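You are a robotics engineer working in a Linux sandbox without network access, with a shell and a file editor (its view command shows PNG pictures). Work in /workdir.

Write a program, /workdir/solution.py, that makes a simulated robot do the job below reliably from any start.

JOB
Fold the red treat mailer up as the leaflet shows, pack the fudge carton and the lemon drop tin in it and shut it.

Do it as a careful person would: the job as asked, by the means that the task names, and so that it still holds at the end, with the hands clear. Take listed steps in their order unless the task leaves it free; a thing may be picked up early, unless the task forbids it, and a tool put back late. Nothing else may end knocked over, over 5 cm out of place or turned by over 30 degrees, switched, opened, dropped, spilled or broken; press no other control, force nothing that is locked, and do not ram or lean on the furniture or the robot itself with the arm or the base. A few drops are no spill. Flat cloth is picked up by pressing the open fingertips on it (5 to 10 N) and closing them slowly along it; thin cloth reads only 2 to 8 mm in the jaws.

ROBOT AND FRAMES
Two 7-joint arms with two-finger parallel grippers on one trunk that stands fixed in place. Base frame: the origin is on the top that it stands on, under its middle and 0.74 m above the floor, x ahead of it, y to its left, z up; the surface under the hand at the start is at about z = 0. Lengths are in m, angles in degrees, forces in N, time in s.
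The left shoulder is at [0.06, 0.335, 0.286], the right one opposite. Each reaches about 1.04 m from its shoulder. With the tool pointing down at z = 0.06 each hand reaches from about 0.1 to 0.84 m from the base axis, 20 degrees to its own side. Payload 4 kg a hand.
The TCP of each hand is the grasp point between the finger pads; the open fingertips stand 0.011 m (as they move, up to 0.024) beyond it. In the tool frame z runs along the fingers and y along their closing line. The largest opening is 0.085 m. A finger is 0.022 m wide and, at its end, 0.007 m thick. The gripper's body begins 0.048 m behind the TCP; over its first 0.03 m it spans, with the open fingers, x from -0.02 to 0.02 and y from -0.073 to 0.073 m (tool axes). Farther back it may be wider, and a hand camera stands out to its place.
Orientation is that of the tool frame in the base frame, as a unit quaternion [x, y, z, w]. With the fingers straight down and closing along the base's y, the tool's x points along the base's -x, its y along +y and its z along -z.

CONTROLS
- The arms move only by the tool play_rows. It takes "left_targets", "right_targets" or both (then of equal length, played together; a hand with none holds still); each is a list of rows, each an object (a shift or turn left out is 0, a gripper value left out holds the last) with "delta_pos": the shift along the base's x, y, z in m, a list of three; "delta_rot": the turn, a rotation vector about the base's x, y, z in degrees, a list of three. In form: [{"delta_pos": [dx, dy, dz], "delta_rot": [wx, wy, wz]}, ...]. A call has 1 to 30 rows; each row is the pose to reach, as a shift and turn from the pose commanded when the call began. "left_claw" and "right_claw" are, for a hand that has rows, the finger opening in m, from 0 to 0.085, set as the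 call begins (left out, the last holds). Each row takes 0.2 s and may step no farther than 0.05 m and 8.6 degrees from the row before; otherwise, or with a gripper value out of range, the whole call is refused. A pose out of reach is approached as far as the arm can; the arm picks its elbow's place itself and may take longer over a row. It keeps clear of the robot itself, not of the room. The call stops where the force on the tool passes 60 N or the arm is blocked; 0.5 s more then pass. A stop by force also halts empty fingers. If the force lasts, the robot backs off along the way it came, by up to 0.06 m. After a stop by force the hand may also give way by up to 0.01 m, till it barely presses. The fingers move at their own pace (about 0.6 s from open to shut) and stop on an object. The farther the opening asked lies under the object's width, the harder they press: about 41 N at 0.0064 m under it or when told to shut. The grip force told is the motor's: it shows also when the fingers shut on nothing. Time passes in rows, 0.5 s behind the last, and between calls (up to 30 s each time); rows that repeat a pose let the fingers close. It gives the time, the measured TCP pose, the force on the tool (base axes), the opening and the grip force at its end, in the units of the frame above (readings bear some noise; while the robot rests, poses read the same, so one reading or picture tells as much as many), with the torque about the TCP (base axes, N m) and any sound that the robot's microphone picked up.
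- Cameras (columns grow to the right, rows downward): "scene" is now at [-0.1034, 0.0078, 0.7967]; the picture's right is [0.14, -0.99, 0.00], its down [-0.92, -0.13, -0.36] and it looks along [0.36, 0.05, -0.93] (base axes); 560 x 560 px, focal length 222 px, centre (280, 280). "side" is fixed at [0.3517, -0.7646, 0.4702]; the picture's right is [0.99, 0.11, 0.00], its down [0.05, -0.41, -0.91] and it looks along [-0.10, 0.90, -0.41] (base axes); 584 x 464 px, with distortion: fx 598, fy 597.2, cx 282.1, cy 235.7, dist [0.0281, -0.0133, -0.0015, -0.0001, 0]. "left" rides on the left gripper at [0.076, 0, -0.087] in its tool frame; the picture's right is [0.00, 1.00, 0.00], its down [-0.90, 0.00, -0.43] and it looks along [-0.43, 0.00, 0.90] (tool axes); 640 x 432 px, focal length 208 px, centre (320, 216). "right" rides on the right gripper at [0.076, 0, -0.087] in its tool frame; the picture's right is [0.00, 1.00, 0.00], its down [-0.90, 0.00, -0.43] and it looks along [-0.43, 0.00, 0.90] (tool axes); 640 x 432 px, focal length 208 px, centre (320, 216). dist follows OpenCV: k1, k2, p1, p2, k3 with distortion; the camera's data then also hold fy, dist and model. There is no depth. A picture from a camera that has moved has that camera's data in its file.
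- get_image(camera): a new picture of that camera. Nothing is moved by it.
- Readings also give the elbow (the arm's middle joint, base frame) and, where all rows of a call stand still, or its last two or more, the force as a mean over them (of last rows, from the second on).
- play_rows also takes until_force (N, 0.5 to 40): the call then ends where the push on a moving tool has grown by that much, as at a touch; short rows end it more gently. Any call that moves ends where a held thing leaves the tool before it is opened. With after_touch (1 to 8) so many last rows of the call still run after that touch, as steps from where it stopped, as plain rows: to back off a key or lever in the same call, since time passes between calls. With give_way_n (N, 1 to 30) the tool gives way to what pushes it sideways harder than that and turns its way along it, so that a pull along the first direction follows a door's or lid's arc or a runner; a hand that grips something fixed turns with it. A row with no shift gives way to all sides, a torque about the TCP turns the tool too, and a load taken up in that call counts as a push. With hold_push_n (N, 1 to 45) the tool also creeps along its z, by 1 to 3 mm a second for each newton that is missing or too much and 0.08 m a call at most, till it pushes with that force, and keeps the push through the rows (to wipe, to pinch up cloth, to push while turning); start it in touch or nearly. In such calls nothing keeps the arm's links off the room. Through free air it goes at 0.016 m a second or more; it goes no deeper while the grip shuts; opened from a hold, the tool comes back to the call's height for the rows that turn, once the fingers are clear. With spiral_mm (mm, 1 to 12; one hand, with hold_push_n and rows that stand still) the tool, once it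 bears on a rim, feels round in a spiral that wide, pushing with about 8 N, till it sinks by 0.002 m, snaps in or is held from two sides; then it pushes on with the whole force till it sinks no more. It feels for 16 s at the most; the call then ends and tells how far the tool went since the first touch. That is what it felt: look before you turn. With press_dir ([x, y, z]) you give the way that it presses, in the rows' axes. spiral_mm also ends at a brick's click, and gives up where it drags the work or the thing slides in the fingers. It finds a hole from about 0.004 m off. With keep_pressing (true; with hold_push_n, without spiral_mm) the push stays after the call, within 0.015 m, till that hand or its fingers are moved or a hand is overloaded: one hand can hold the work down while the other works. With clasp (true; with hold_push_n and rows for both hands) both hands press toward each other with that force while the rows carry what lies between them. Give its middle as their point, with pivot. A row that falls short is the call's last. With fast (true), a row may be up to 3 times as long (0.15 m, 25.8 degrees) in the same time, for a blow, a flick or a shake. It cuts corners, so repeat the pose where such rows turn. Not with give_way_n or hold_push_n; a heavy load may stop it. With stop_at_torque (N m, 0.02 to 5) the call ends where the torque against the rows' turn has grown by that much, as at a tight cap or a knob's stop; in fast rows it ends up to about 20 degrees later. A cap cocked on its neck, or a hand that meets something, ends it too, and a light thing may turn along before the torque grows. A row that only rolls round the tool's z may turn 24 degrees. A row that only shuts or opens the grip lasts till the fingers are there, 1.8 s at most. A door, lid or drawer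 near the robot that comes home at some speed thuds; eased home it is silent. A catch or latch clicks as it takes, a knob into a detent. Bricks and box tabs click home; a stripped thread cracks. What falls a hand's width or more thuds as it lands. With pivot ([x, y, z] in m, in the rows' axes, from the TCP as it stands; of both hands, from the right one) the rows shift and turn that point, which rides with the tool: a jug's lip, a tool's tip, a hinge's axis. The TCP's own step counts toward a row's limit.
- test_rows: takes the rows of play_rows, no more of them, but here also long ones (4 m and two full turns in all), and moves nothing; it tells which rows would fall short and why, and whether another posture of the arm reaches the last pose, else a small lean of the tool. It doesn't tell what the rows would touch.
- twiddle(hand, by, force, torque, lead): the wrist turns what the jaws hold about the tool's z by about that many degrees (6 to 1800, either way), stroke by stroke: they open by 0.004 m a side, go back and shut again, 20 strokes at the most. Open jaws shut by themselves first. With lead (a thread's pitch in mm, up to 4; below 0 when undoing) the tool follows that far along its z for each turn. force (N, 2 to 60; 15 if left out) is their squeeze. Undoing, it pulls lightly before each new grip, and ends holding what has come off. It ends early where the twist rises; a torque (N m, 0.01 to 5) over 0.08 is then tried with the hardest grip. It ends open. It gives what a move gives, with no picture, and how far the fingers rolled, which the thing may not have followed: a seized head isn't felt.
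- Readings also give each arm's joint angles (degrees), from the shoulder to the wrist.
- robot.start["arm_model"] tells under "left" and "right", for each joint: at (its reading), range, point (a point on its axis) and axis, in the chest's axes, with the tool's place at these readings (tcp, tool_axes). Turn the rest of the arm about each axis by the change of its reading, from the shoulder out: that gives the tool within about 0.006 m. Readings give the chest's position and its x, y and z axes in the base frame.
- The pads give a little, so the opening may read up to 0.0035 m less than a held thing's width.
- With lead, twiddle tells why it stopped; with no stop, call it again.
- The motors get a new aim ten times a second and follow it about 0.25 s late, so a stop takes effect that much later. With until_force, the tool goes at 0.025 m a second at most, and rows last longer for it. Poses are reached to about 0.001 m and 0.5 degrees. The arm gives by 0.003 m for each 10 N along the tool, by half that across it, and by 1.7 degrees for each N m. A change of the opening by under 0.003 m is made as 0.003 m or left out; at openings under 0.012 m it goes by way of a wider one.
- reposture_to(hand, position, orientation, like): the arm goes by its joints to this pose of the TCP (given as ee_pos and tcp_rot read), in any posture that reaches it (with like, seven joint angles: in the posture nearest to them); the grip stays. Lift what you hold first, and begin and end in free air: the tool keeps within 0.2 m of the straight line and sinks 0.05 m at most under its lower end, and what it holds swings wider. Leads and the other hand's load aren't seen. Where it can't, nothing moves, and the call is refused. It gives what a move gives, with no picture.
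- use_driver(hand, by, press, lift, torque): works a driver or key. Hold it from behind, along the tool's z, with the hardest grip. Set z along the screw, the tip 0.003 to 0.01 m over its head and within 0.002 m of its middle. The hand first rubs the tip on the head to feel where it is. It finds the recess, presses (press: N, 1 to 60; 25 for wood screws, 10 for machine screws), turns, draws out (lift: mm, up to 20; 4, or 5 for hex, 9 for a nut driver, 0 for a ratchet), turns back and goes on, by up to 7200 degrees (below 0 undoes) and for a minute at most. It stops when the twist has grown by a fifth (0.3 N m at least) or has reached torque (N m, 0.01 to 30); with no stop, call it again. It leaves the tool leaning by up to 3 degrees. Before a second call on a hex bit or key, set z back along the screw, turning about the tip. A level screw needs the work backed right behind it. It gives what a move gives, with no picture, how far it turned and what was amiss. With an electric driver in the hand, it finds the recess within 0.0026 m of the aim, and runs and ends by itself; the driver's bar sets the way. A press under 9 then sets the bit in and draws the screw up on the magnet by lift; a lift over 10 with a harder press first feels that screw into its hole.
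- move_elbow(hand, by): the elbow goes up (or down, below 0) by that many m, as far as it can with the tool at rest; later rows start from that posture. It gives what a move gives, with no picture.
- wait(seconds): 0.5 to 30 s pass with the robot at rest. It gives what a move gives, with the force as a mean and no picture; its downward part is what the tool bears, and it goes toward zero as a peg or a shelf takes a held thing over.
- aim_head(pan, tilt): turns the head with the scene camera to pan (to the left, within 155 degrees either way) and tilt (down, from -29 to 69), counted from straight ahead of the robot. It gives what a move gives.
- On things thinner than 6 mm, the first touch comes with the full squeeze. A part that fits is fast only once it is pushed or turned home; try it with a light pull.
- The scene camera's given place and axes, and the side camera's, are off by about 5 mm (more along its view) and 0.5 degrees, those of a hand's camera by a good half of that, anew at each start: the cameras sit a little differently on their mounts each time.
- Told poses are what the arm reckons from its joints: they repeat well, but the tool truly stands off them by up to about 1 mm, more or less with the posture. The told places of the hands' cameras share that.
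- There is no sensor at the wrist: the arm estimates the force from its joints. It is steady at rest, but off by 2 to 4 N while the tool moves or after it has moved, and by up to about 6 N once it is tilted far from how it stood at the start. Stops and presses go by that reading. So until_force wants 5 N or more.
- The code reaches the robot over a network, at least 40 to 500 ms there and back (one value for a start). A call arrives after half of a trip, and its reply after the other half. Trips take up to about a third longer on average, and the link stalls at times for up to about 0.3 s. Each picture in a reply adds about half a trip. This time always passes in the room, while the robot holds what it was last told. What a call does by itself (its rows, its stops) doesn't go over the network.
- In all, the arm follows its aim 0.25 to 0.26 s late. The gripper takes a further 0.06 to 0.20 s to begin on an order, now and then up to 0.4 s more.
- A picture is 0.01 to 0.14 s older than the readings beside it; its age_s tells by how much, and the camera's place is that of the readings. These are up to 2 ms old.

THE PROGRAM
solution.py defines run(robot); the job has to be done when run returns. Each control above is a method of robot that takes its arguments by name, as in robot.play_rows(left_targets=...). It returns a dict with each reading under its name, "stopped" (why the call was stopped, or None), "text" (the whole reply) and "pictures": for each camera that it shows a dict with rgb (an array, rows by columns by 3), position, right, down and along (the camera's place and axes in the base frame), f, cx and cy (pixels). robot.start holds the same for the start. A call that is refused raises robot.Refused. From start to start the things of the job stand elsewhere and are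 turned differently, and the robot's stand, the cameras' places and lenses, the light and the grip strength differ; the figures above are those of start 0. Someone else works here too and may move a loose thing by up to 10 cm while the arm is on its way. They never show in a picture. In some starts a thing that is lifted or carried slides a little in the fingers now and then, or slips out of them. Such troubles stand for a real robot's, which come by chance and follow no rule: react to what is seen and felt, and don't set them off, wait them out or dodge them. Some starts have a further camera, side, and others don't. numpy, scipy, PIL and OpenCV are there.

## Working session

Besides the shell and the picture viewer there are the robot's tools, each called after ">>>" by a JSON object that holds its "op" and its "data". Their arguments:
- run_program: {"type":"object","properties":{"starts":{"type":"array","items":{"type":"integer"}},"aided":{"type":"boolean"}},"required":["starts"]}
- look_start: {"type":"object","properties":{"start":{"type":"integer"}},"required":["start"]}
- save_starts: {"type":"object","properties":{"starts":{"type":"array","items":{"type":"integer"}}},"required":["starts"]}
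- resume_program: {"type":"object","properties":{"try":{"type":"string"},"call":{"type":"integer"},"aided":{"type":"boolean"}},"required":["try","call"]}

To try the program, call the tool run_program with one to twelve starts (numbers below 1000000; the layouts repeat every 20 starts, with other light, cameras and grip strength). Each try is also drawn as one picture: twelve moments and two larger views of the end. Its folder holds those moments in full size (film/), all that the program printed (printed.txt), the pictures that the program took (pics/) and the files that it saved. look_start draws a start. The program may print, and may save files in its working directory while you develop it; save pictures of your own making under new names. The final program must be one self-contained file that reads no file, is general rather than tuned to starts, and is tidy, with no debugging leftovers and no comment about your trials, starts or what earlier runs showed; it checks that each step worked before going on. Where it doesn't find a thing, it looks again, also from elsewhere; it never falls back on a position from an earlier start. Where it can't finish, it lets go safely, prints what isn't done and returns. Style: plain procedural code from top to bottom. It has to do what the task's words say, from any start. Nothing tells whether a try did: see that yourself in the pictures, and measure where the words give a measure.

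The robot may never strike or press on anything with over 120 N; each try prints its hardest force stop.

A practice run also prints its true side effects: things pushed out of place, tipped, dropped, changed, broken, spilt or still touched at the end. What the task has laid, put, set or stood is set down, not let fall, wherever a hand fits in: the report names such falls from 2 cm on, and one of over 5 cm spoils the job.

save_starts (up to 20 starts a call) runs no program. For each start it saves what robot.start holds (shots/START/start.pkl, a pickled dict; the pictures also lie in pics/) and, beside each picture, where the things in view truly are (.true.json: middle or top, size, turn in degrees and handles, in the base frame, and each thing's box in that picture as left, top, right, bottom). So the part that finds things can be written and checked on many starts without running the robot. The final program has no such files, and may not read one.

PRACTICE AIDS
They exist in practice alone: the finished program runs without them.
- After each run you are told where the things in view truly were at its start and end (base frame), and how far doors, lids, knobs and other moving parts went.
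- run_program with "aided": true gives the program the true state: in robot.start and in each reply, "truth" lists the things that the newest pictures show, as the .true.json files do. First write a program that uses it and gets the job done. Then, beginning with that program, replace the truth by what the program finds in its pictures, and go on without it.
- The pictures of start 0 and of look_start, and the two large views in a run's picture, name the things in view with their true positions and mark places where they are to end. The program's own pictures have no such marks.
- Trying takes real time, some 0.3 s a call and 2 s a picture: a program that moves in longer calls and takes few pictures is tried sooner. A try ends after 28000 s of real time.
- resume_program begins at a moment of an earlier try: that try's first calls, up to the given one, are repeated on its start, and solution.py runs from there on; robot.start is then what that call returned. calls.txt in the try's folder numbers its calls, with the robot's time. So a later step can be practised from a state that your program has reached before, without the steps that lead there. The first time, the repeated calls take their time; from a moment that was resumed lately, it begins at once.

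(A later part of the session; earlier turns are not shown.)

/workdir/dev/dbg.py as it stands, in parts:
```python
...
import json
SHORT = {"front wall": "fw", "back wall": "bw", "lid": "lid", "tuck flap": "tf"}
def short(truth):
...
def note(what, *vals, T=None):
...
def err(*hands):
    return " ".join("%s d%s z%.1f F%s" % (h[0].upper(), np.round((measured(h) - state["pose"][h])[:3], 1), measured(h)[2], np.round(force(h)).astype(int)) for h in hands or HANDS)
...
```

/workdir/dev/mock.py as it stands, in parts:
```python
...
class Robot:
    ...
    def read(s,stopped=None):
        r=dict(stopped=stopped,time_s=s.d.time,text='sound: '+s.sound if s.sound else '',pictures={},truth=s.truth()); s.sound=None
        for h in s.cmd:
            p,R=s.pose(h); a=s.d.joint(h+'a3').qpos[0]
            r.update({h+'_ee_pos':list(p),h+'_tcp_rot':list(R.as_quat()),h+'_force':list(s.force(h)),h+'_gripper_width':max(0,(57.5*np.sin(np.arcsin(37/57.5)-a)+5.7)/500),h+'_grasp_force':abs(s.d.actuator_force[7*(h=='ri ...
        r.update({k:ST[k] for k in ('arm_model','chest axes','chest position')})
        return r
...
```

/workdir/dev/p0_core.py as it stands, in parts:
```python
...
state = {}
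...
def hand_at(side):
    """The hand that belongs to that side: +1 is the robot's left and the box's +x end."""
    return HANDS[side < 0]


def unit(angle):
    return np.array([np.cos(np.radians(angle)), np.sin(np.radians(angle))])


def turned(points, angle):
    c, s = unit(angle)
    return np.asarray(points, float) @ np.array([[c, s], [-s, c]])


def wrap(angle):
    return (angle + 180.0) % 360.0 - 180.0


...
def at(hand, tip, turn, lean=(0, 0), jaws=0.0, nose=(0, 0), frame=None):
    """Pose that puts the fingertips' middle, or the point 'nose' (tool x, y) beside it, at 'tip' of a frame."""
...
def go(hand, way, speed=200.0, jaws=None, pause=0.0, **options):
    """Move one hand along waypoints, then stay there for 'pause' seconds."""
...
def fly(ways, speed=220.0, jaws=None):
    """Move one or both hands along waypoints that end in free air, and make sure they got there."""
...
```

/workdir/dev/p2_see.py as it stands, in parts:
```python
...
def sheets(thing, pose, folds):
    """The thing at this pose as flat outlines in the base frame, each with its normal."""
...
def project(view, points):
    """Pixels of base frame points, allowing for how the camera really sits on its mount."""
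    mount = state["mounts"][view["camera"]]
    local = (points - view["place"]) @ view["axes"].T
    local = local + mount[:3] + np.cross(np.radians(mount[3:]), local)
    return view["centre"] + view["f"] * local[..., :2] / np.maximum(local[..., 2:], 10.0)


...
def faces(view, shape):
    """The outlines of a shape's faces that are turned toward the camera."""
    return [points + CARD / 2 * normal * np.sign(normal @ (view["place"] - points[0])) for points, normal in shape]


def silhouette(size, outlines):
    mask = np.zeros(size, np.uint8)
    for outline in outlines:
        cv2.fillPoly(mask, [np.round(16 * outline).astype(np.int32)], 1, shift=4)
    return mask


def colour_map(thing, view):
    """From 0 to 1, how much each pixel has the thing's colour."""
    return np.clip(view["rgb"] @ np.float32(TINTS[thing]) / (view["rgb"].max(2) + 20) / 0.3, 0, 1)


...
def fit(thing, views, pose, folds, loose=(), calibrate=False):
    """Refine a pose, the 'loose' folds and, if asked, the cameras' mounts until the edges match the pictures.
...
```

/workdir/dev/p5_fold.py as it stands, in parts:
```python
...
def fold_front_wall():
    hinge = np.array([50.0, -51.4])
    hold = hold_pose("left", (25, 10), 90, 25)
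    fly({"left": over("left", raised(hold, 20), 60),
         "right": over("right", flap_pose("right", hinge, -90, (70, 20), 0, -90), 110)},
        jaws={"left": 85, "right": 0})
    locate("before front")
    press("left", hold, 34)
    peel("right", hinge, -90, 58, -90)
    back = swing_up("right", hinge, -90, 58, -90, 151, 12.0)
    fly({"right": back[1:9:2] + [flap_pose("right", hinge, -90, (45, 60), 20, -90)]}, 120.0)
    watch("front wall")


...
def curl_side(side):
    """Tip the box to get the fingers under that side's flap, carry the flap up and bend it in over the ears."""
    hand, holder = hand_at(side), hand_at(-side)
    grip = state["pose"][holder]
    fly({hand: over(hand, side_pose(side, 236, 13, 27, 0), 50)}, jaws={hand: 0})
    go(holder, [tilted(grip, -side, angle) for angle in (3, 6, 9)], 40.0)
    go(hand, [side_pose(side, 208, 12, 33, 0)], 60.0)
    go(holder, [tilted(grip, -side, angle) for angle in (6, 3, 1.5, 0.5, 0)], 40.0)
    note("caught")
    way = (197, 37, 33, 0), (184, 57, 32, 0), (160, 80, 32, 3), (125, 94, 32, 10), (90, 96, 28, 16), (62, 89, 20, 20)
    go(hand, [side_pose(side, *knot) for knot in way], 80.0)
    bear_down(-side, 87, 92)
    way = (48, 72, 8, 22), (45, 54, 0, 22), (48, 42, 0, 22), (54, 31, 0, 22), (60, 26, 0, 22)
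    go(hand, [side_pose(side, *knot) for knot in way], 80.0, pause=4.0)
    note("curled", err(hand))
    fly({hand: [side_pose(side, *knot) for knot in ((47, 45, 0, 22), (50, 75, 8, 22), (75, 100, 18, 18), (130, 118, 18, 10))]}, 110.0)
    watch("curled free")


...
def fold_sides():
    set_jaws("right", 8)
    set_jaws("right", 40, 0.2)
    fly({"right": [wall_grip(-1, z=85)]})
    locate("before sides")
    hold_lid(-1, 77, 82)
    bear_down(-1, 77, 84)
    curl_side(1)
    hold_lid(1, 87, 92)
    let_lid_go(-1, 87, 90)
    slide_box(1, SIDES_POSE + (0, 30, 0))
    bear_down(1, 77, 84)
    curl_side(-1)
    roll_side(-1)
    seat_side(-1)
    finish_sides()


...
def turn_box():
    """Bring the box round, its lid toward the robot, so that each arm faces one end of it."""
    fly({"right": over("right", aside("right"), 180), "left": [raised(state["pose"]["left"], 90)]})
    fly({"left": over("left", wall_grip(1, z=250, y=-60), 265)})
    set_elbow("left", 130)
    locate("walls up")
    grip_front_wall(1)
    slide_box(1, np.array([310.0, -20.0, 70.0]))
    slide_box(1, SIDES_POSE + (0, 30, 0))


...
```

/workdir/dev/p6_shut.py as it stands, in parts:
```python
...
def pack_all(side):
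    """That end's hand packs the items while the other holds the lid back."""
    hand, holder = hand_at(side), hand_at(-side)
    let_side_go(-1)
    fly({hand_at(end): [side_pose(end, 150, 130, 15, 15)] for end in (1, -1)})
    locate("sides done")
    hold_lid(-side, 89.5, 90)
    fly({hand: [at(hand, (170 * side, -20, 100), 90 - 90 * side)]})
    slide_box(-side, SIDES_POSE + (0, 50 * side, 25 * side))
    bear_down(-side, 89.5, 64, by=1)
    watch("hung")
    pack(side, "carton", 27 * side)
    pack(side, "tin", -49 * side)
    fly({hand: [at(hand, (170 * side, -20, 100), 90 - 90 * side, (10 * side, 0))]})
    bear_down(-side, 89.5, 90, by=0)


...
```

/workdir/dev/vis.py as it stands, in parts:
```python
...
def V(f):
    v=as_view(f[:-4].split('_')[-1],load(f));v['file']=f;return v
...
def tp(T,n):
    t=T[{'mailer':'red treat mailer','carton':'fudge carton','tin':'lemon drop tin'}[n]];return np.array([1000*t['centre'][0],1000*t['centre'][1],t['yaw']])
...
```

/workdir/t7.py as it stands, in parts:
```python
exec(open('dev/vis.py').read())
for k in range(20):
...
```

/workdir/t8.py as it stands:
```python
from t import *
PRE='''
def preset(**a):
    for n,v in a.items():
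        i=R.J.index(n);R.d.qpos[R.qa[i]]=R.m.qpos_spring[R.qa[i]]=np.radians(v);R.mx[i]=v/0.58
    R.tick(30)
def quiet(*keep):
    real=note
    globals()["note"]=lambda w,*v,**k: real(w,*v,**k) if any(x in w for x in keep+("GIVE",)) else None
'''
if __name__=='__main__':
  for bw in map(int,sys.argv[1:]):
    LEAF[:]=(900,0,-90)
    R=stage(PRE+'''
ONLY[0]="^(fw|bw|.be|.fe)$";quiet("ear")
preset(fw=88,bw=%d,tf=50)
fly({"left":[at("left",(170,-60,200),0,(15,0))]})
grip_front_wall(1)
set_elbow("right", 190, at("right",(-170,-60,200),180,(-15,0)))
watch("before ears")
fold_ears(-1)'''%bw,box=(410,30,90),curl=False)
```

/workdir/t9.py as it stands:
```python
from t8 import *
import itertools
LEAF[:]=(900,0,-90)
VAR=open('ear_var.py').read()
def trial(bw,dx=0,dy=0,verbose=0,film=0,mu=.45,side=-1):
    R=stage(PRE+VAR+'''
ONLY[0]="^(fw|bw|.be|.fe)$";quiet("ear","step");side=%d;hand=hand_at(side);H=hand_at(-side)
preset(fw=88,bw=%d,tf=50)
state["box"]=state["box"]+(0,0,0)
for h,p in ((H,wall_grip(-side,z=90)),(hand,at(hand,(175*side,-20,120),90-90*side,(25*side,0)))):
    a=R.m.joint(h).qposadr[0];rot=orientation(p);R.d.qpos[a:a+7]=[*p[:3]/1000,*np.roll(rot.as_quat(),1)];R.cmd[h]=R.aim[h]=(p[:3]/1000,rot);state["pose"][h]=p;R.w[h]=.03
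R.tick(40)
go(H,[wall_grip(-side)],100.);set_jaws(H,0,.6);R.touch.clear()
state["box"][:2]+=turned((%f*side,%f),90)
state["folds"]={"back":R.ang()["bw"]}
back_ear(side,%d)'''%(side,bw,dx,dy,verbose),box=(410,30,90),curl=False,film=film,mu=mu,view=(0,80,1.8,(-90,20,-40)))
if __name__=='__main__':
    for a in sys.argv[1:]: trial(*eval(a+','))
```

```bash
cd /workdir && python3 - <<'E'
s=open('t9.py').read()
s=s.replace('preset(fw=88,bw=%d,tf=50)','for n in ("lbe","rbe"): R.m.jnt_stiffness[R.m.joint(n).id]*=3.5\npreset(fw=88,bw=%d,tf=50)')
open('t9.py','w').write(s)
E
F='s/[RL]q[0-9]~LIMIT:[0-9]*//g'
python3 t9.py 78,0,0,1 2>&1 | cut -c1-200 | sed "$F" | head -9
cat > ear_var.py <<'E'
def ear_pose(side, end, angle, clear=0.0):
    along, normal = unit(angle), unit(angle - 90)
    reach = np.interp(angle, [20, 100, 150], [44, 28, 36]) if end > 0 else 36
    z = np.interp(angle, [20, 70], [14, 22]) if end > 0 else 29
    x, y = np.array([90.0, -55.0 if end > 0 else -51.4]) + reach * along + (np.abs(normal) @ (11, 7) + 1.5 + clear) * normal
    lean = (46, np.interp(angle, [30, 90], [0, -15])) if end > 0 else (14, 3)
    return at(hand_at(side), (x * side, -y * end, z), 90 - 90 * side, (lean[0] * side, lean[1]))
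def back_ear(side,verbose):
    hand=hand_at(side)
    fly({hand: [at(hand,(175*side,82,29),90-90*side,(38*side,0)), ear_pose(side, 1, 0, 18)]},jaws={hand:0})
    way=[ear_pose(side, 1, angle) for angle in np.linspace(0, 160, 14)]
    if verbose:
        for a,p in zip(np.linspace(0, 160, 14),way): go(hand,[p],70.);note("step",a)
    else: go(hand,way,70.,pause=3)
    note("ear",err(hand))
E
python3 t9.py 78,0,0,1 66 72 84 88 2>&1 | grep -v real| cut -c1-200 | sed "$F"
```

```text
   8 #0 step 0.0 | off -0.1 -0.5 0.3 tilt 0 bw=81 fw=90 lbe=7 ||   Rbkb~lbe:1
   9 #0 step 12.3 | off -0.5 -1.0 0.7 tilt 0 bw=85 fw=90 lbe=10 || Rbkb~lbe:1 
  10 #0 step 24.6 | off -0.7 -1.5 1.0 tilt 0 bw=90 fw=90 lbe=14 || Rbkb~lbe:2 
  11 #0 step 36.9 | off -0.7 -1.9 1.1 tilt 0 bw=95 fw=91 lbe=20 || Rbkb~lbe:3 
  12 #0 step 49.2 | off 0.2 -2.3 1.0 tilt 0 bw=96 fw=91 lbe=28 || Rbkb~lbe:7 
  13 #0 step 61.5 | off 0.6 -2.2 0.7 tilt 0 bw=94 fw=91 lbe=42 || Rbkb~lbe:9 
  14 #0 step 73.8 | off 1.1 -1.8 0.4 tilt 0 bw=92 fw=91 lbe=58 || Rbkb~lbe:8 Rpadb~lbe:9 
  15 #0 step 86.2 | off 1.6 -1.3 0.1 tilt 0 bw=92 fw=91 lbe=73 || Rpadb~lbe:8 
  16 #0 step 98.5 | off 2.0 -0.8 -0.2 tilt 0 bw=92 fw=90 lbe=82 || Rpadb~lbe:8 
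   8 #0 step 0.0 | off -0.1 -0.5 0.3 tilt 0 bw=79 fw=90 lbe=7 ||  Rbkb~lbe:1
   9 #0 step 12.3 | off -0.6 -1.3 0.8 tilt 0 bw=81 fw=90 lbe=12 || Rbkb~lbe:1 
  10 #0 step 24.6 | off -0.8 -1.7 1.1 tilt 0 bw=84 fw=91 lbe=19 || Rbkb~lbe:2 
  11 #0 step 36.9 | off -0.2 -1.5 0.9 tilt 2 bw=86 fw=92 lbe=28 || Rbkb~lbe:3 
  12 #0 step 49.2 | off 0.2 -1.3 0.6 tilt 3 bw=87 fw=93 lbe=39 || Rbkb~lbe:3 
  13 #0 step 61.5 | off 0.7 -1.0 0.3 tilt 4 bw=87 fw=94 lbe=51 || Rbkb~lbe:4 Rpadb~lbe:5 
  14 #0 step 73.8 | off 1.0 -0.7 0.0 tilt 4 bw=86 fw=94 lbe=64 || Rpadb~lbe:5 
  15 #0 step 86.2 | off 1.5 -0.5 -0.2 tilt 4 bw=86 fw=94 lbe=77 || Rpadb~lbe:6 
  16 #0 step 98.5 | off 1.8 -0.3 -0.5 tilt 4 bw=85 fw=94 lbe=86 || Rpadb~lbe:6 
  17 #0 step 110.8 | off 1.9 -0.9 -0.2 tilt 5 bw=88 fw=95 lbe=96 || Rpadb~lbe:7 Rpada~lbe:3 
  18 #0 step 123.1 | off 4.0 -1.3 -0.8 tilt 6 bw=92 fw=97 lbe=105 || Rpada~lbe:13 Rpadb~lbe:4 
  19 #0 step 135.4 | off 5.2 -0.5 -1.6 tilt 7 bw=92 fw=97 lbe=120 || Rpada~lbe:14 
  20 #0 step 147.7 | off 5.8 2.5 -3.3 tilt 5 bw=87 fw=95 lbe=129 || Rpada~lbe:11 
  21 #0 step 160.0 | off 7.6 4.1 -5.0 tilt 3 bw=80 fw=93 lbe=134 lfe=-2 || Rpada~lbe:8 Rcoupb~lfe:1 
  21 #0 ear R d[-0.  -2.6  0.5] z38.5 F[ -1 -10   0] | off 7.6 4.1 -5.0 tilt 3 bw=80 fw=93 lbe=134 lfe=-2 || 
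  13 #0 ear R d[ 0.1 -2.1  0.8] z38.7 F[ 0 -8  2] | off 6.2 2.9 -3.4 tilt 0 bw=73 fw=91 lbe=135 ||  Rbkb~lbe:4 Rpadb~lbe:7 Rpada~lbe:12
  13 #0 ear R d[ 0.2 -2.   0.6] z38.5 F[ 0 -8  1] | off 6.5 3.3 -3.7 tilt 0 bw=74 fw=91 lbe=134 ||  Rbkb~lbe:4 Rpadb~lbe:7 Rpada~lbe:14 Rcoupb~lfe:1
  13 #0 ear R d[ 0.  -2.3  0.3] z38.3 F[-1 -9  0] | off 8.0 4.1 -4.9 tilt 3 bw=82 fw=94 lbe=135 lfe=-5 ||  Rbkb~lbe:4 Rpadb~lbe:7 Rpada~lbe:15 Rcoupb~lfe:2
  13 #0 ear R d[ 0.1 -2.3  0.3] z38.3 F[ 0 -9 -1] | off 8.4 4.3 -5.2 tilt 4 bw=84 fw=95 lbe=135 lfe=-6 ||  Rbkb~lbe:4 Rpadb~lbe:7 Rpada~lbe:15 Rcoupb~lfe:2
```

```bash
cd /workdir && sed -i 's/\*=3.5/*=1.8\nR.m.jnt_stiffness[R.m.joint("bw").id]*=.52/' t9.py && sed -i 's/\[14, 22\]/[14, 19]/' ear_var.py
F='s/[RL]q[0-9]~LIMIT:[0-9]*//g'
python3 t9.py 82,0,0,1 64 72 88 80,3,3 80,-3,3 80,3,-3 80,-3,-3 68,3,-3 68,-3,-3 80,0,0,0,0,.8,1 2>&1 | grep -v real| cut -c1-200 | sed "$F"
```

```text
   8 #0 step 0.0 | off -0.1 -0.3 0.1 tilt 0 bw=82 fw=90 lbe=6 || 
   9 #0 step 12.3 | off -0.4 -0.8 0.5 tilt 0 bw=84 fw=90 lbe=12 || Rbkb~lbe:1 
  10 #0 step 24.6 | off -0.5 -1.1 0.7 tilt 0 bw=86 fw=90 lbe=21 || Rbkb~lbe:1 
  11 #0 step 36.9 | off -0.2 -0.8 0.5 tilt 1 bw=87 fw=91 lbe=31 || Rbkb~lbe:2 
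  12 #0 step 49.2 | off 0.0 -0.7 0.4 tilt 1 bw=87 fw=91 lbe=42 || Rbkb~lbe:2 
  13 #0 step 61.5 | off 0.3 -0.5 0.2 tilt 1 bw=87 fw=91 lbe=54 || Rbkb~lbe:2 Rpadb~lbe:3 
  14 #0 step 73.8 | off 0.5 -0.4 0.1 tilt 1 bw=86 fw=91 lbe=67 || Rpadb~lbe:3 
  15 #0 step 86.2 | off 0.8 -0.2 -0.2 tilt 1 bw=86 fw=91 lbe=79 || Rpadb~lbe:3 
  16 #0 step 98.5 | off 1.1 0.0 -0.4 tilt 1 bw=86 fw=91 lbe=88 || Rpadb~lbe:3 
  17 #0 step 110.8 | off 1.5 -0.2 -0.4 tilt 3 bw=91 fw=93 lbe=98 || Rpadb~lbe:3 Rpada~lbe:5 
  18 #0 step 123.1 | off 2.5 -1.1 -0.3 tilt 3 bw=92 fw=94 lbe=112 || Rpada~lbe:8 
  19 #0 step 135.4 | off 2.7 0.4 -1.0 tilt 3 bw=91 fw=93 lbe=127 || Rpada~lbe:7 
  20 #0 step 147.7 | off 4.0 2.0 -2.2 tilt 3 bw=91 fw=93 lbe=137 || Rpada~lbe:5 Rcoupa~llw:2 
  21 #0 step 160.0 | off 7.3 4.4 -4.8 tilt 3 bw=91 fw=94 lbe=140 lfe=-7 || Rcoupb~lfe:2 Rcoupa~llw:4 Rpada~lbe:5 
  21 #0 ear R d[ 0.2 -2.4  0.7] z35.6 F[ 0 -9  1] | off 7.3 4.4 -4.8 tilt 3 bw=91 fw=94 lbe=140 lfe=-7 || 
  13 #0 ear R d[ 0.2 -1.   0.7] z35.6 F[ 1 -3  2] | off 3.1 1.6 -1.4 tilt 0 bw=73 fw=90 lbe=144 ||  Rbkb~lbe:2 Rpadb~lbe:3 Rpada~lbe:7
  13 #0 ear R d[ 0.2 -2.   0.6] z35.5 F[ 0 -8  1] | off 6.6 3.9 -4.2 tilt 2 bw=86 fw=93 lbe=140 lfe=-7 ||  Rbkb~lbe:2 Rpadb~lbe:3 Rpada~lbe:6 Rcoupa~llw:4 Rcoupb~lfe:2
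  13 #0 ear R d[ 0.2 -2.1  0.5] z35.5 F[ 0 -8  0] | off 7.3 4.3 -4.7 tilt 3 bw=92 fw=94 lbe=141 lfe=-8 ||  Rbkb~lbe:2 Rpadb~lbe:4 Rpada~lbe:8 Rcoupa~llw:4 Rcoupb~lfe:2
  13 #0 ear R d[ 0.2 -1.8  0.4] z35.3 F[ 1 -7  0] | off 9.3 0.9 -4.2 tilt 1 bw=88 fw=91 lbe=141 ||    Rbkb~lbe:2 Rpadb~lbe:3 Rpada~lbe:6 Rcoupa~llw:2
  13 #0 ear R d[ 0.2 -2.6  0.8] z35.7 F[  0 -10   1] | off 6.1 2.3 -6.2 tilt 3 bw=90 fw=93 lbe=140 lfe=-12 ||  Rbkb~lbe:2 Rpadb~lbe:4 Rpada~lbe:10 Rcoupa~llw:5 Rcoupb~lfe:3
  13 #0 ear R d[ 0.2 -2.   0.6] z35.5 F[ 0 -8  1] | off 8.8 6.3 -3.4 tilt 2 bw=89 fw=92 lbe=138 lfe=-4 ||   Rbkb~lbe:1 Rpadb~lbe:3 Rpada~lbe:5 Rcoupa~llw:3 Rcoupb~lfe:2
  13 #0 ear R d[ 0.2 -2.9  0.9] z35.8 F[  0 -11   1] | off 5.1 7.2 -4.7 tilt 4 bw=90 fw=95 lbe=139 lfe=-12 ||   Rbkb~lbe:2 Rpadb~lbe:4  Rpada~lbe:9 Rcoupb~lfe:3 
  13 #0 ear R d[ 0.2 -1.   0.6] z35.5 F[ 1 -4  2] | off 6.0 4.4 -1.3 tilt 0 bw=76 fw=90 lbe=140 ||   Rbkb~lbe:2 Rpadb~lbe:3 Rpada~lbe:5
  13 #0 ear R d[ 0.2 -1.9  0.5] z35.5 F[ 0 -7  1] | off 2.6 5.7 -3.1 tilt 1 bw=79 fw=92 lbe=141 lfe=-11 ||   Rbkb~lbe:2 Rpadb~lbe:3  Rpada~lbe:6 Rcoupb~lfe:3 Rco
  13 #0 ear L d[0.3 2.3 0.6] z35.6 F[1 9 1] | off -7.9 4.4 4.8 tilt 3 bw=92 fw=93 rbe=140 rfe=-7 || Lwrist~WIDE:57  Lbka~rbe:2 Lpada~rbe:3 Lpadb~rbe:10 Lcoupb~rlw:4 Lcoupa~rfe:3
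```

```bash
cd /workdir && F='s/[RL]q[0-9]~LIMIT:[0-9]*//g'
for v in "30, 27" "32, 30" "28, 24"; do sed -i -E "s/\[20, 100, 150\], \[44, [0-9]+, [0-9]+\]/[20, 100, 150], [44, $v]/" ear_var.py; echo $v
python3 t9.py 66 76 86 80,3,-3 80,-3,3 2>&1 | grep -v real| cut -c1-200 | sed "$F"; done
```

```text
30, 27
  13 #0 ear R d[ 0.2 -1.2  0.6] z35.6 F[ 0 -4  2] | off 3.8 1.9 -1.8 tilt 0 bw=74 fw=90 lbe=137 ||  Rbkb~lbe:2 Rpadb~lbe:3 Rpada~lbe:6
  13 #0 ear R d[ 0.3 -1.3  0.6] z35.6 F[ 1 -5  2] | off 4.0 2.2 -2.1 tilt 0 bw=79 fw=90 lbe=139 ||  Rbkb~lbe:2 Rpadb~lbe:3 Rpada~lbe:6
  13 #0 ear R d[ 0.2 -1.3  0.3] z35.3 F[ 1 -5  0] | off 3.6 2.1 -2.0 tilt 0 bw=79 fw=90 lbe=140 ||  Rbkb~lbe:2 Rpadb~lbe:3 Rpada~lbe:7
  13 #0 ear R d[ 0.2 -1.3  0.4] z35.3 F[ 0 -5  1] | off 6.5 4.6 -1.6 tilt 0 bw=80 fw=90 lbe=134 ||   Rbkb~lbe:1 Rpadb~lbe:3 Rpada~lbe:5
  13 #0 ear R d[ 0.3 -1.3  0.7] z35.6 F[ 1 -5  2] | off 2.1 0.2 -3.0 tilt 0 bw=80 fw=90 lbe=142 ||  Rbkb~lbe:2 Rpadb~lbe:4 Rpada~lbe:9
32, 30
  13 #0 ear R d[ 0.2 -1.1  0.6] z35.6 F[ 0 -4  2] | off 3.5 1.8 -1.6 tilt 0 bw=73 fw=90 lbe=140 ||  Rbkb~lbe:2 Rpadb~lbe:3 Rpada~lbe:5
  13 #0 ear R d[ 0.3 -1.5  0.3] z35.2 F[ 1 -6  0] | off 4.5 2.6 -2.4 tilt 1 bw=82 fw=91 lbe=142 ||  Rbkb~lbe:2 Rpadb~lbe:3 Rpada~lbe:6 Rcoupa~llw:2
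  13 #0 ear R d[ 0.3 -1.6  0.3] z35.2 F[ 1 -6  0] | off 5.0 3.0 -3.0 tilt 3 bw=89 fw=93 lbe=144 ||  Rbkb~lbe:2 Rpadb~lbe:3 Rpada~lbe:8 Rcoupa~llw:2
  13 #0 ear R d[ 0.2 -1.2  0.4] z35.3 F[ 1 -5  1] | off 6.1 4.6 -1.5 tilt 0 bw=80 fw=90 lbe=137 ||   Rbkb~lbe:2 Rpadb~lbe:3 Rpada~lbe:5
  13 #0 ear R d[ 0.3 -1.7  0.3] z35.3 F[ 1 -7  0] | off 3.6 1.3 -4.6 tilt 2 bw=88 fw=93 lbe=144 ||  Rbkb~lbe:2 Rpadb~lbe:4 Rpada~lbe:9 Rcoupa~llw:3
28, 24
  13 #0 ear R d[ 0.2 -1.3  0.6] z35.6 F[ 0 -5  2] | off 3.9 1.8 -1.8 tilt 0 bw=74 fw=90 lbe=135 ||  Rbkb~lbe:2 Rpadb~lbe:3 Rpada~lbe:6
  13 #0 ear R d[ 0.2 -1.4  0.6] z35.5 F[ 1 -5  1] | off 4.1 2.1 -2.0 tilt 0 bw=79 fw=90 lbe=137 ||  Rbkb~lbe:2 Rpadb~lbe:3 Rpada~lbe:6
  13 #0 ear R d[ 0.1 -1.5  0.2] z35.2 F[ 0 -6  0] | off 4.3 2.3 -2.3 tilt 0 bw=81 fw=90 lbe=137 ||  Rbkb~lbe:2 Rpadb~lbe:4 Rpada~lbe:7
  13 #0 ear R d[ 0.4 -1.2  0.8] z35.8 F[ 2 -4  2] | off 6.0 5.0 -1.7 tilt 0 bw=79 fw=90 lbe=130 ||   Rbkb~lbe:1 Rpadb~lbe:3 Rpada~lbe:5
  13 #0 ear R d[ 0.3 -1.5  0.6] z35.6 F[ 1 -6  1] | off 2.4 0.3 -3.3 tilt 0 bw=81 fw=90 lbe=139 ||  Rbkb~lbe:2 Rpadb~lbe:4 Rpada~lbe:7
```

```bash
cd /workdir && cat >> dev/vis.py <<'E'
NAMES={'fw':'front','bw':'back','lid':'lid','tf':'tuck'}
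for a,m in(('r','+'),('l','-')): NAMES.update({a+'fe':'front ear'+m,a+'be':'back ear'+m,a+'lw':'wing'+m,a+'ow':'outer'+m,a+'wt':'top'+m,a+'iw':'inner'+m})
_S={"front wall": "fw", "back wall": "bw", "lid": "lid", "tuck flap": "tf"}
def checkpoints(run):
    L=[json.loads(l) for l in open(f'runs/{run}/looks.jsonl')];P=sorted(f for f in glob.glob(f'runs/{run}/pics/*.png') if '/000_' not in f)
    assert len(L)==len(P),(len(L),len(P))
    out=[];last=None
    for l,f in zip(L,P):
        assert f.endswith(l['camera']+'.png')
        if l['tag']!=last or l['camera']=='scene': out.append(dict(tag=l['tag'],files=[],T={},F={},box=np.array(l['box']),folds=l['folds'],mounts=l['mounts']))
        last=l['tag'];c=out[-1];c['files'].append(f)
        for t in l['truth'] or []:
            c['T'][t['name']]=t;n=t['name'].replace('red treat mailer ','')
            if 'now' in t: c['F'][NAMES[_S.get(n,''.join(w[0] for w in n.split()))]]=t['now']
    return [c for c in out if c['tag']]
def use(c):
    state['mounts']={k:np.array(v) for k,v in c['mounts'].items()};return [V(f) for f in c['files']]
E
cat > t10.py <<'E'
exec(open('dev/vis.py').read())
def both(**k): return {n.replace('_',' ')+m:v for n,v in k.items() for m in '+-'}
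W={'front':87,**both(front_ear=-13)};E_={'front':89,'back':72,'tuck':50,**both(front_ear=92,back_ear=82)}
NOM={'flat':({},()),'before front':({},()),'front wall':(W,('front',)),'tuck':({**W,'tuck':54},('tuck',)),'walls up':({**W,'back':80,'tuck':50},('back','lid')),
 'before sides':(E_,('back','lid')),'sides done':({**E_,'back':89.5,**both(outer=90,top=94,inner=86)},('lid',))}
for run in sys.argv[2:]:
  for c in checkpoints(run):
    if c['tag'] not in sys.argv[1].split(','): continue
    vs=use(c);F,loose=NOM[c['tag']];t=time.time()
    out='%s %-12s'%(run[4:],c['tag'])
    for use_ in (vs,vs[:1]):
        p,f,sh=fit('mailer',use_,c['box'],F,loose);tr=tp(c['T'],'mailer');e=p-tr;e[2]=wrap(e[2]);e[:2]=turned(e[:2],-tr[2])
        out+=' | e%s %s sh%s'%(e,' '.join('%s %.0f/%.0f'%(n,f[n],c['F'].get(n,999)) for n in loose),np.round(100*sh).astype(int))
    print(out,'%.1fs'%(time.time()-t))
E
python3 t10.py "before front,front wall,tuck,walls up,before sides,sides done" 062_start{1,4,14,16,7}
```

```text
start1 before front | e[-0.6 -0.5 -0.1]  sh[69 61 41] | e[ 1.9 -1.4  0.6]  sh[83] 0.1s
start1 front wall   | e[ 0.9 -1.2  0.4] front 87/88 sh[77 39 34] | e[ 2.4 -3.   0.6] front 89/88 sh[80] 0.1s
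start1 tuck         | e[ 0.3 -1.3  0.2] tuck 55/54 sh[60 19 71] | e[ 2.3 -2.3  0.8] tuck 55/54 sh[63] 0.1s
start1 walls up     | e[-1.4 -0.4 -0.1] back 78/80 lid 2/-0 sh[51 66 81] | e[ 1.6 -2.5  0.7] back 79/80 lid 1/-0 sh[84] 0.1s
start1 before sides | e[ 0.4  0.9 -0. ] back 67/72 lid 6/999 sh[65 22 39] | e[-0.3  1.2  0.9] back 72/72 lid -1/999 sh[71] 0.1s
start1 sides done   | e[-0.2  0.6  0.3] lid -0/999 sh[93 54 58] | e[-0.2 -0.2  0.7] lid -1/999 sh[97] 0.1s
start4 before front | e[-0.7 -1.5 -0.5]  sh[84 56 47] | e[ 0.4 -0.7 -0.1]  sh[85] 0.1s
start4 front wall   | e[ 0.3 -0.7 -0.3] front 88/88 sh[85 32 42] | e[ 0.4 -0.7 -0.1] front 87/88 sh[86] 0.1s
start4 tuck         | e[ 0.9 -0.2 -0.1] tuck 52/53 sh[69 22 63] | e[ 1.3 -0.2 -0.1] tuck 51/53 sh[70] 0.1s
start4 walls up     | e[ 0.2  0.7 -0.1] back 81/83 lid 4/1 sh[92 80 81] | e[0.3 0.1 0.4] back 81/83 lid 5/1 sh[93] 0.1s
start4 before sides | e[ 0.   0.2 -0.2] back 78/999 lid -2/-1 sh[84 19 32] | e[-0.2 -0.8  0.3] back 76/999 lid 3/-1 sh[85] 0.1s
start14 before front | e[-0.5 -0.3 -0.1]  sh[85 72 29] | e[-1.1  0.8  0.2]  sh[85] 0.1s
start14 front wall   | e[-0.4  0.5  0.5] front 87/88 sh[83 41 34] | e[-1.6  1.1  0.4] front 86/88 sh[83] 0.1s
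start14 tuck         | e[-1.1  1.1 -0. ] tuck 55/54 sh[68 30 53] | e[-1.6  1.2 -0.1] tuck 49/54 sh[68] 0.1s
start14 walls up     | e[-0.4  0.4 -0.5] back 73/75 lid -1/-3 sh[90 77 79] | e[-1.5  0.6 -0.3] back 76/75 lid -6/-3 sh[92] 0.1s
start14 before sides | e[-0.8  0.3  0.1] back 75/68 lid -0/999 sh[79 31 14] | e[ 1.8  0.1 -0.1] back 61/68 lid -1/999 sh[81] 0.1s
start16 before front | e[ 0.2 -0.8 -0.1]  sh[87 64 28] | e[ 0.4 -0.6  0. ]  sh[85] 0.1s
start16 front wall   | e[ 0.6 -1.2 -0.2] front 86/87 sh[87 36 37] | e[ 0.6 -1.3 -0.2] front 86/87 sh[87] 0.1s
start16 tuck         | e[ 0.4 -0.9 -0.5] tuck 56/55 sh[74 19 64] | e[ 0.8 -2.1 -0.6] tuck 53/55 sh[74] 0.1s
start16 walls up     | e[-0.5  0.6  0.2] back 76/77 lid -0/-4 sh[96 79 78] | e[ 0.3 -1.2  0. ] back 77/77 lid -3/-4 sh[97] 0.1s
start16 before sides | e[-0.3  0.6  0.2] back 73/999 lid 1/999 sh[84 30 26] | e[-0.7  0.4  0. ] back 58/999 lid 2/999 sh[88] 0.1s
start7 before front | e[ 0.4 -0.9 -0.5]  sh[85 51 50] | e[ 0.3 -1.3 -0.3]  sh[84] 0.1s
start7 front wall   | e[-0.1 -0.6 -0.2] front 85/87 sh[84 26 37] | e[-0.2 -0.9  0. ] front 85/87 sh[85] 0.1s
start7 tuck         | e[-0.1 -0.  -0.1] tuck 54/54 sh[69 29 79] | e[ 0.5 -1.4 -0.1] tuck 51/54 sh[70] 0.1s
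start7 walls up     | e[ 0.3 -0.2 -0.4] back 73/76 lid -7/-12 sh[93 66 66] | e[ 0.3 -1.9 -0.4] back 75/76 lid -12/-12 sh[96] 0.1s
start7 before sides | e[ 0.2 -0.7  0.2] back 64/70 lid -6/999 sh[86 32 25] | e[-0.8 -1.9  0.3] back 77/70 lid 2/999 sh[85] 0.1s
```

```bash
cd /workdir && cat > t11.py <<'E'
exec(open('dev/vis.py').read())
def both(**k): return {n.replace('_',' ')+m:v for n,v in k.items() for m in '+-'}
def scan(name,views,angles):
    total=np.zeros(len(angles))
    for view in views:
        red=(colour_map('mailer',view)-0.4)*(np.linalg.norm(view['place']-np.r_[state['box'][:2],0])/view['f'])**2
        total+=[(red*silhouette(red.shape,[project(view,p) for p in faces(view,sheets('mailer',state['box'],{**state['folds'],name:a}))])).sum() for a in angles]
    return total-total.max()
W={'front':87,**both(front_ear=-13)};E_={'front':89,'back':72,'tuck':50,**both(front_ear=92,back_ear=82)}
C={**E_,'back':87,'lid':4,'outer+':50,'top+':56,'inner+':30}
NOM={'before front':[({},['front'])],'front wall':[(W,['front','tuck'])],'tuck':[({**W,'tuck':54},['tuck','back'])],'walls up':[({**W,'back':80,'tuck':50},['back'])],
 'ears':[({**W,'back':72,'tuck':50,'back ear-':82,'front ear-':92},['back ear-','front ear-']),(E_,['back ear+','front ear+'])],
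 'before sides':[(E_,['back ear-','front ear-','back ear+','front ear+'])],'curled free':[(C,['outer+']),({**C,'outer-':50,'top-':56,'inner-':30},['outer-'])]}
A=np.arange(0,100,10)
for run in sys.argv[2:]:
  n={}
  for c in checkpoints(run):
    if c['tag'] not in sys.argv[1].split(','): continue
    vs=use(c);i=n[c['tag']]=n.get(c['tag'],-1)+1;F,names=NOM[c['tag']][i];state['folds']=F;state['box']=tp(c['T'],'mailer')
    print('%s %-12s'%(run[4:],c['tag']),' | '.join('%s %d/%.0f (0:%d 80:%d)'%(k,A[s.argmax()],c['F'].get(k,999),s[0],s[8]) for k in names for s in [scan(k,vs,A)]))
E
python3 t11.py "before front,front wall,tuck,walls up,ears,before sides,curled free" 062_start{1,4,14}
```

```text
start1 before front front 0/0 (0:0 80:-13920)
start1 front wall   front 90/88 (0:-15162 80:-718) | tuck 0/999 (0:0 80:-3543)
start1 tuck         tuck 60/54 (0:-8370 80:-1624) | back 0/-0 (0:0 80:-39896)
start1 walls up     back 80/80 (0:-30658 80:0)
start1 ears         back ear- 20/82 (0:-697 80:-102) | front ear- 90/92 (0:-1142 80:-34)
start1 ears         back ear+ 20/82 (0:-721 80:-135) | front ear+ 90/92 (0:-981 80:-64)
start1 before sides back ear- 70/82 (0:-1507 80:-1) | front ear- 90/92 (0:-406 80:-19) | back ear+ 90/82 (0:-694 80:-34) | front ear+ 90/92 (0:-1110 80:-58)
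start1 curled free  outer+ 50/50 (0:-4766 80:-4111)
start1 curled free  outer- 50/51 (0:-5113 80:-4086)
start4 before front front 0/0 (0:0 80:-15430)
start4 front wall   front 90/88 (0:-16076 80:-915) | tuck 0/999 (0:0 80:-3925)
start4 tuck         tuck 50/53 (0:-6200 80:-2050) | back 0/-0 (0:0 80:-39532)
start4 walls up     back 80/83 (0:-29093 80:0)
start4 ears         back ear- 20/7 (0:-205 80:-104) | front ear- 90/86 (0:-898 80:-56)
start4 ears         back ear+ 10/3 (0:-95 80:-618) | front ear+ 90/94 (0:-985 80:-53)
start4 before sides back ear- 10/6 (0:-14 80:-3058) | front ear- 70/86 (0:-153 80:-55) | back ear+ 10/3 (0:-111 80:-543) | front ear+ 90/94 (0:-915 80:-37)
start4 curled free  outer+ 0/1 (0:0 80:-8061)
start4 curled free  outer- 0/0 (0:0 80:-7691)
start14 before front front 0/0 (0:0 80:-14401)
start14 front wall   front 90/88 (0:-16018 80:-1108) | tuck 0/999 (0:0 80:-4213)
start14 tuck         tuck 50/54 (0:-4778 80:-2109) | back 0/-0 (0:0 80:-40735)
start14 walls up     back 70/75 (0:-21763 80:-5860)
start14 ears         back ear- 20/81 (0:-545 80:-88) | front ear- 90/91 (0:-1135 80:-51)
start14 ears         back ear+ 20/83 (0:-281 80:-66) | front ear+ 90/93 (0:-752 80:-33)
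start14 before sides back ear- 90/81 (0:-1068 80:-16) | front ear- 90/91 (0:-256 80:-16) | back ear+ 90/83 (0:-368 80:-20) | front ear+ 90/93 (0:-980 80:-34)
start14 curled free  outer+ 0/0 (0:0 80:-10703)
start14 curled free  outer- 0/2 (0:0 80:-8857)
```

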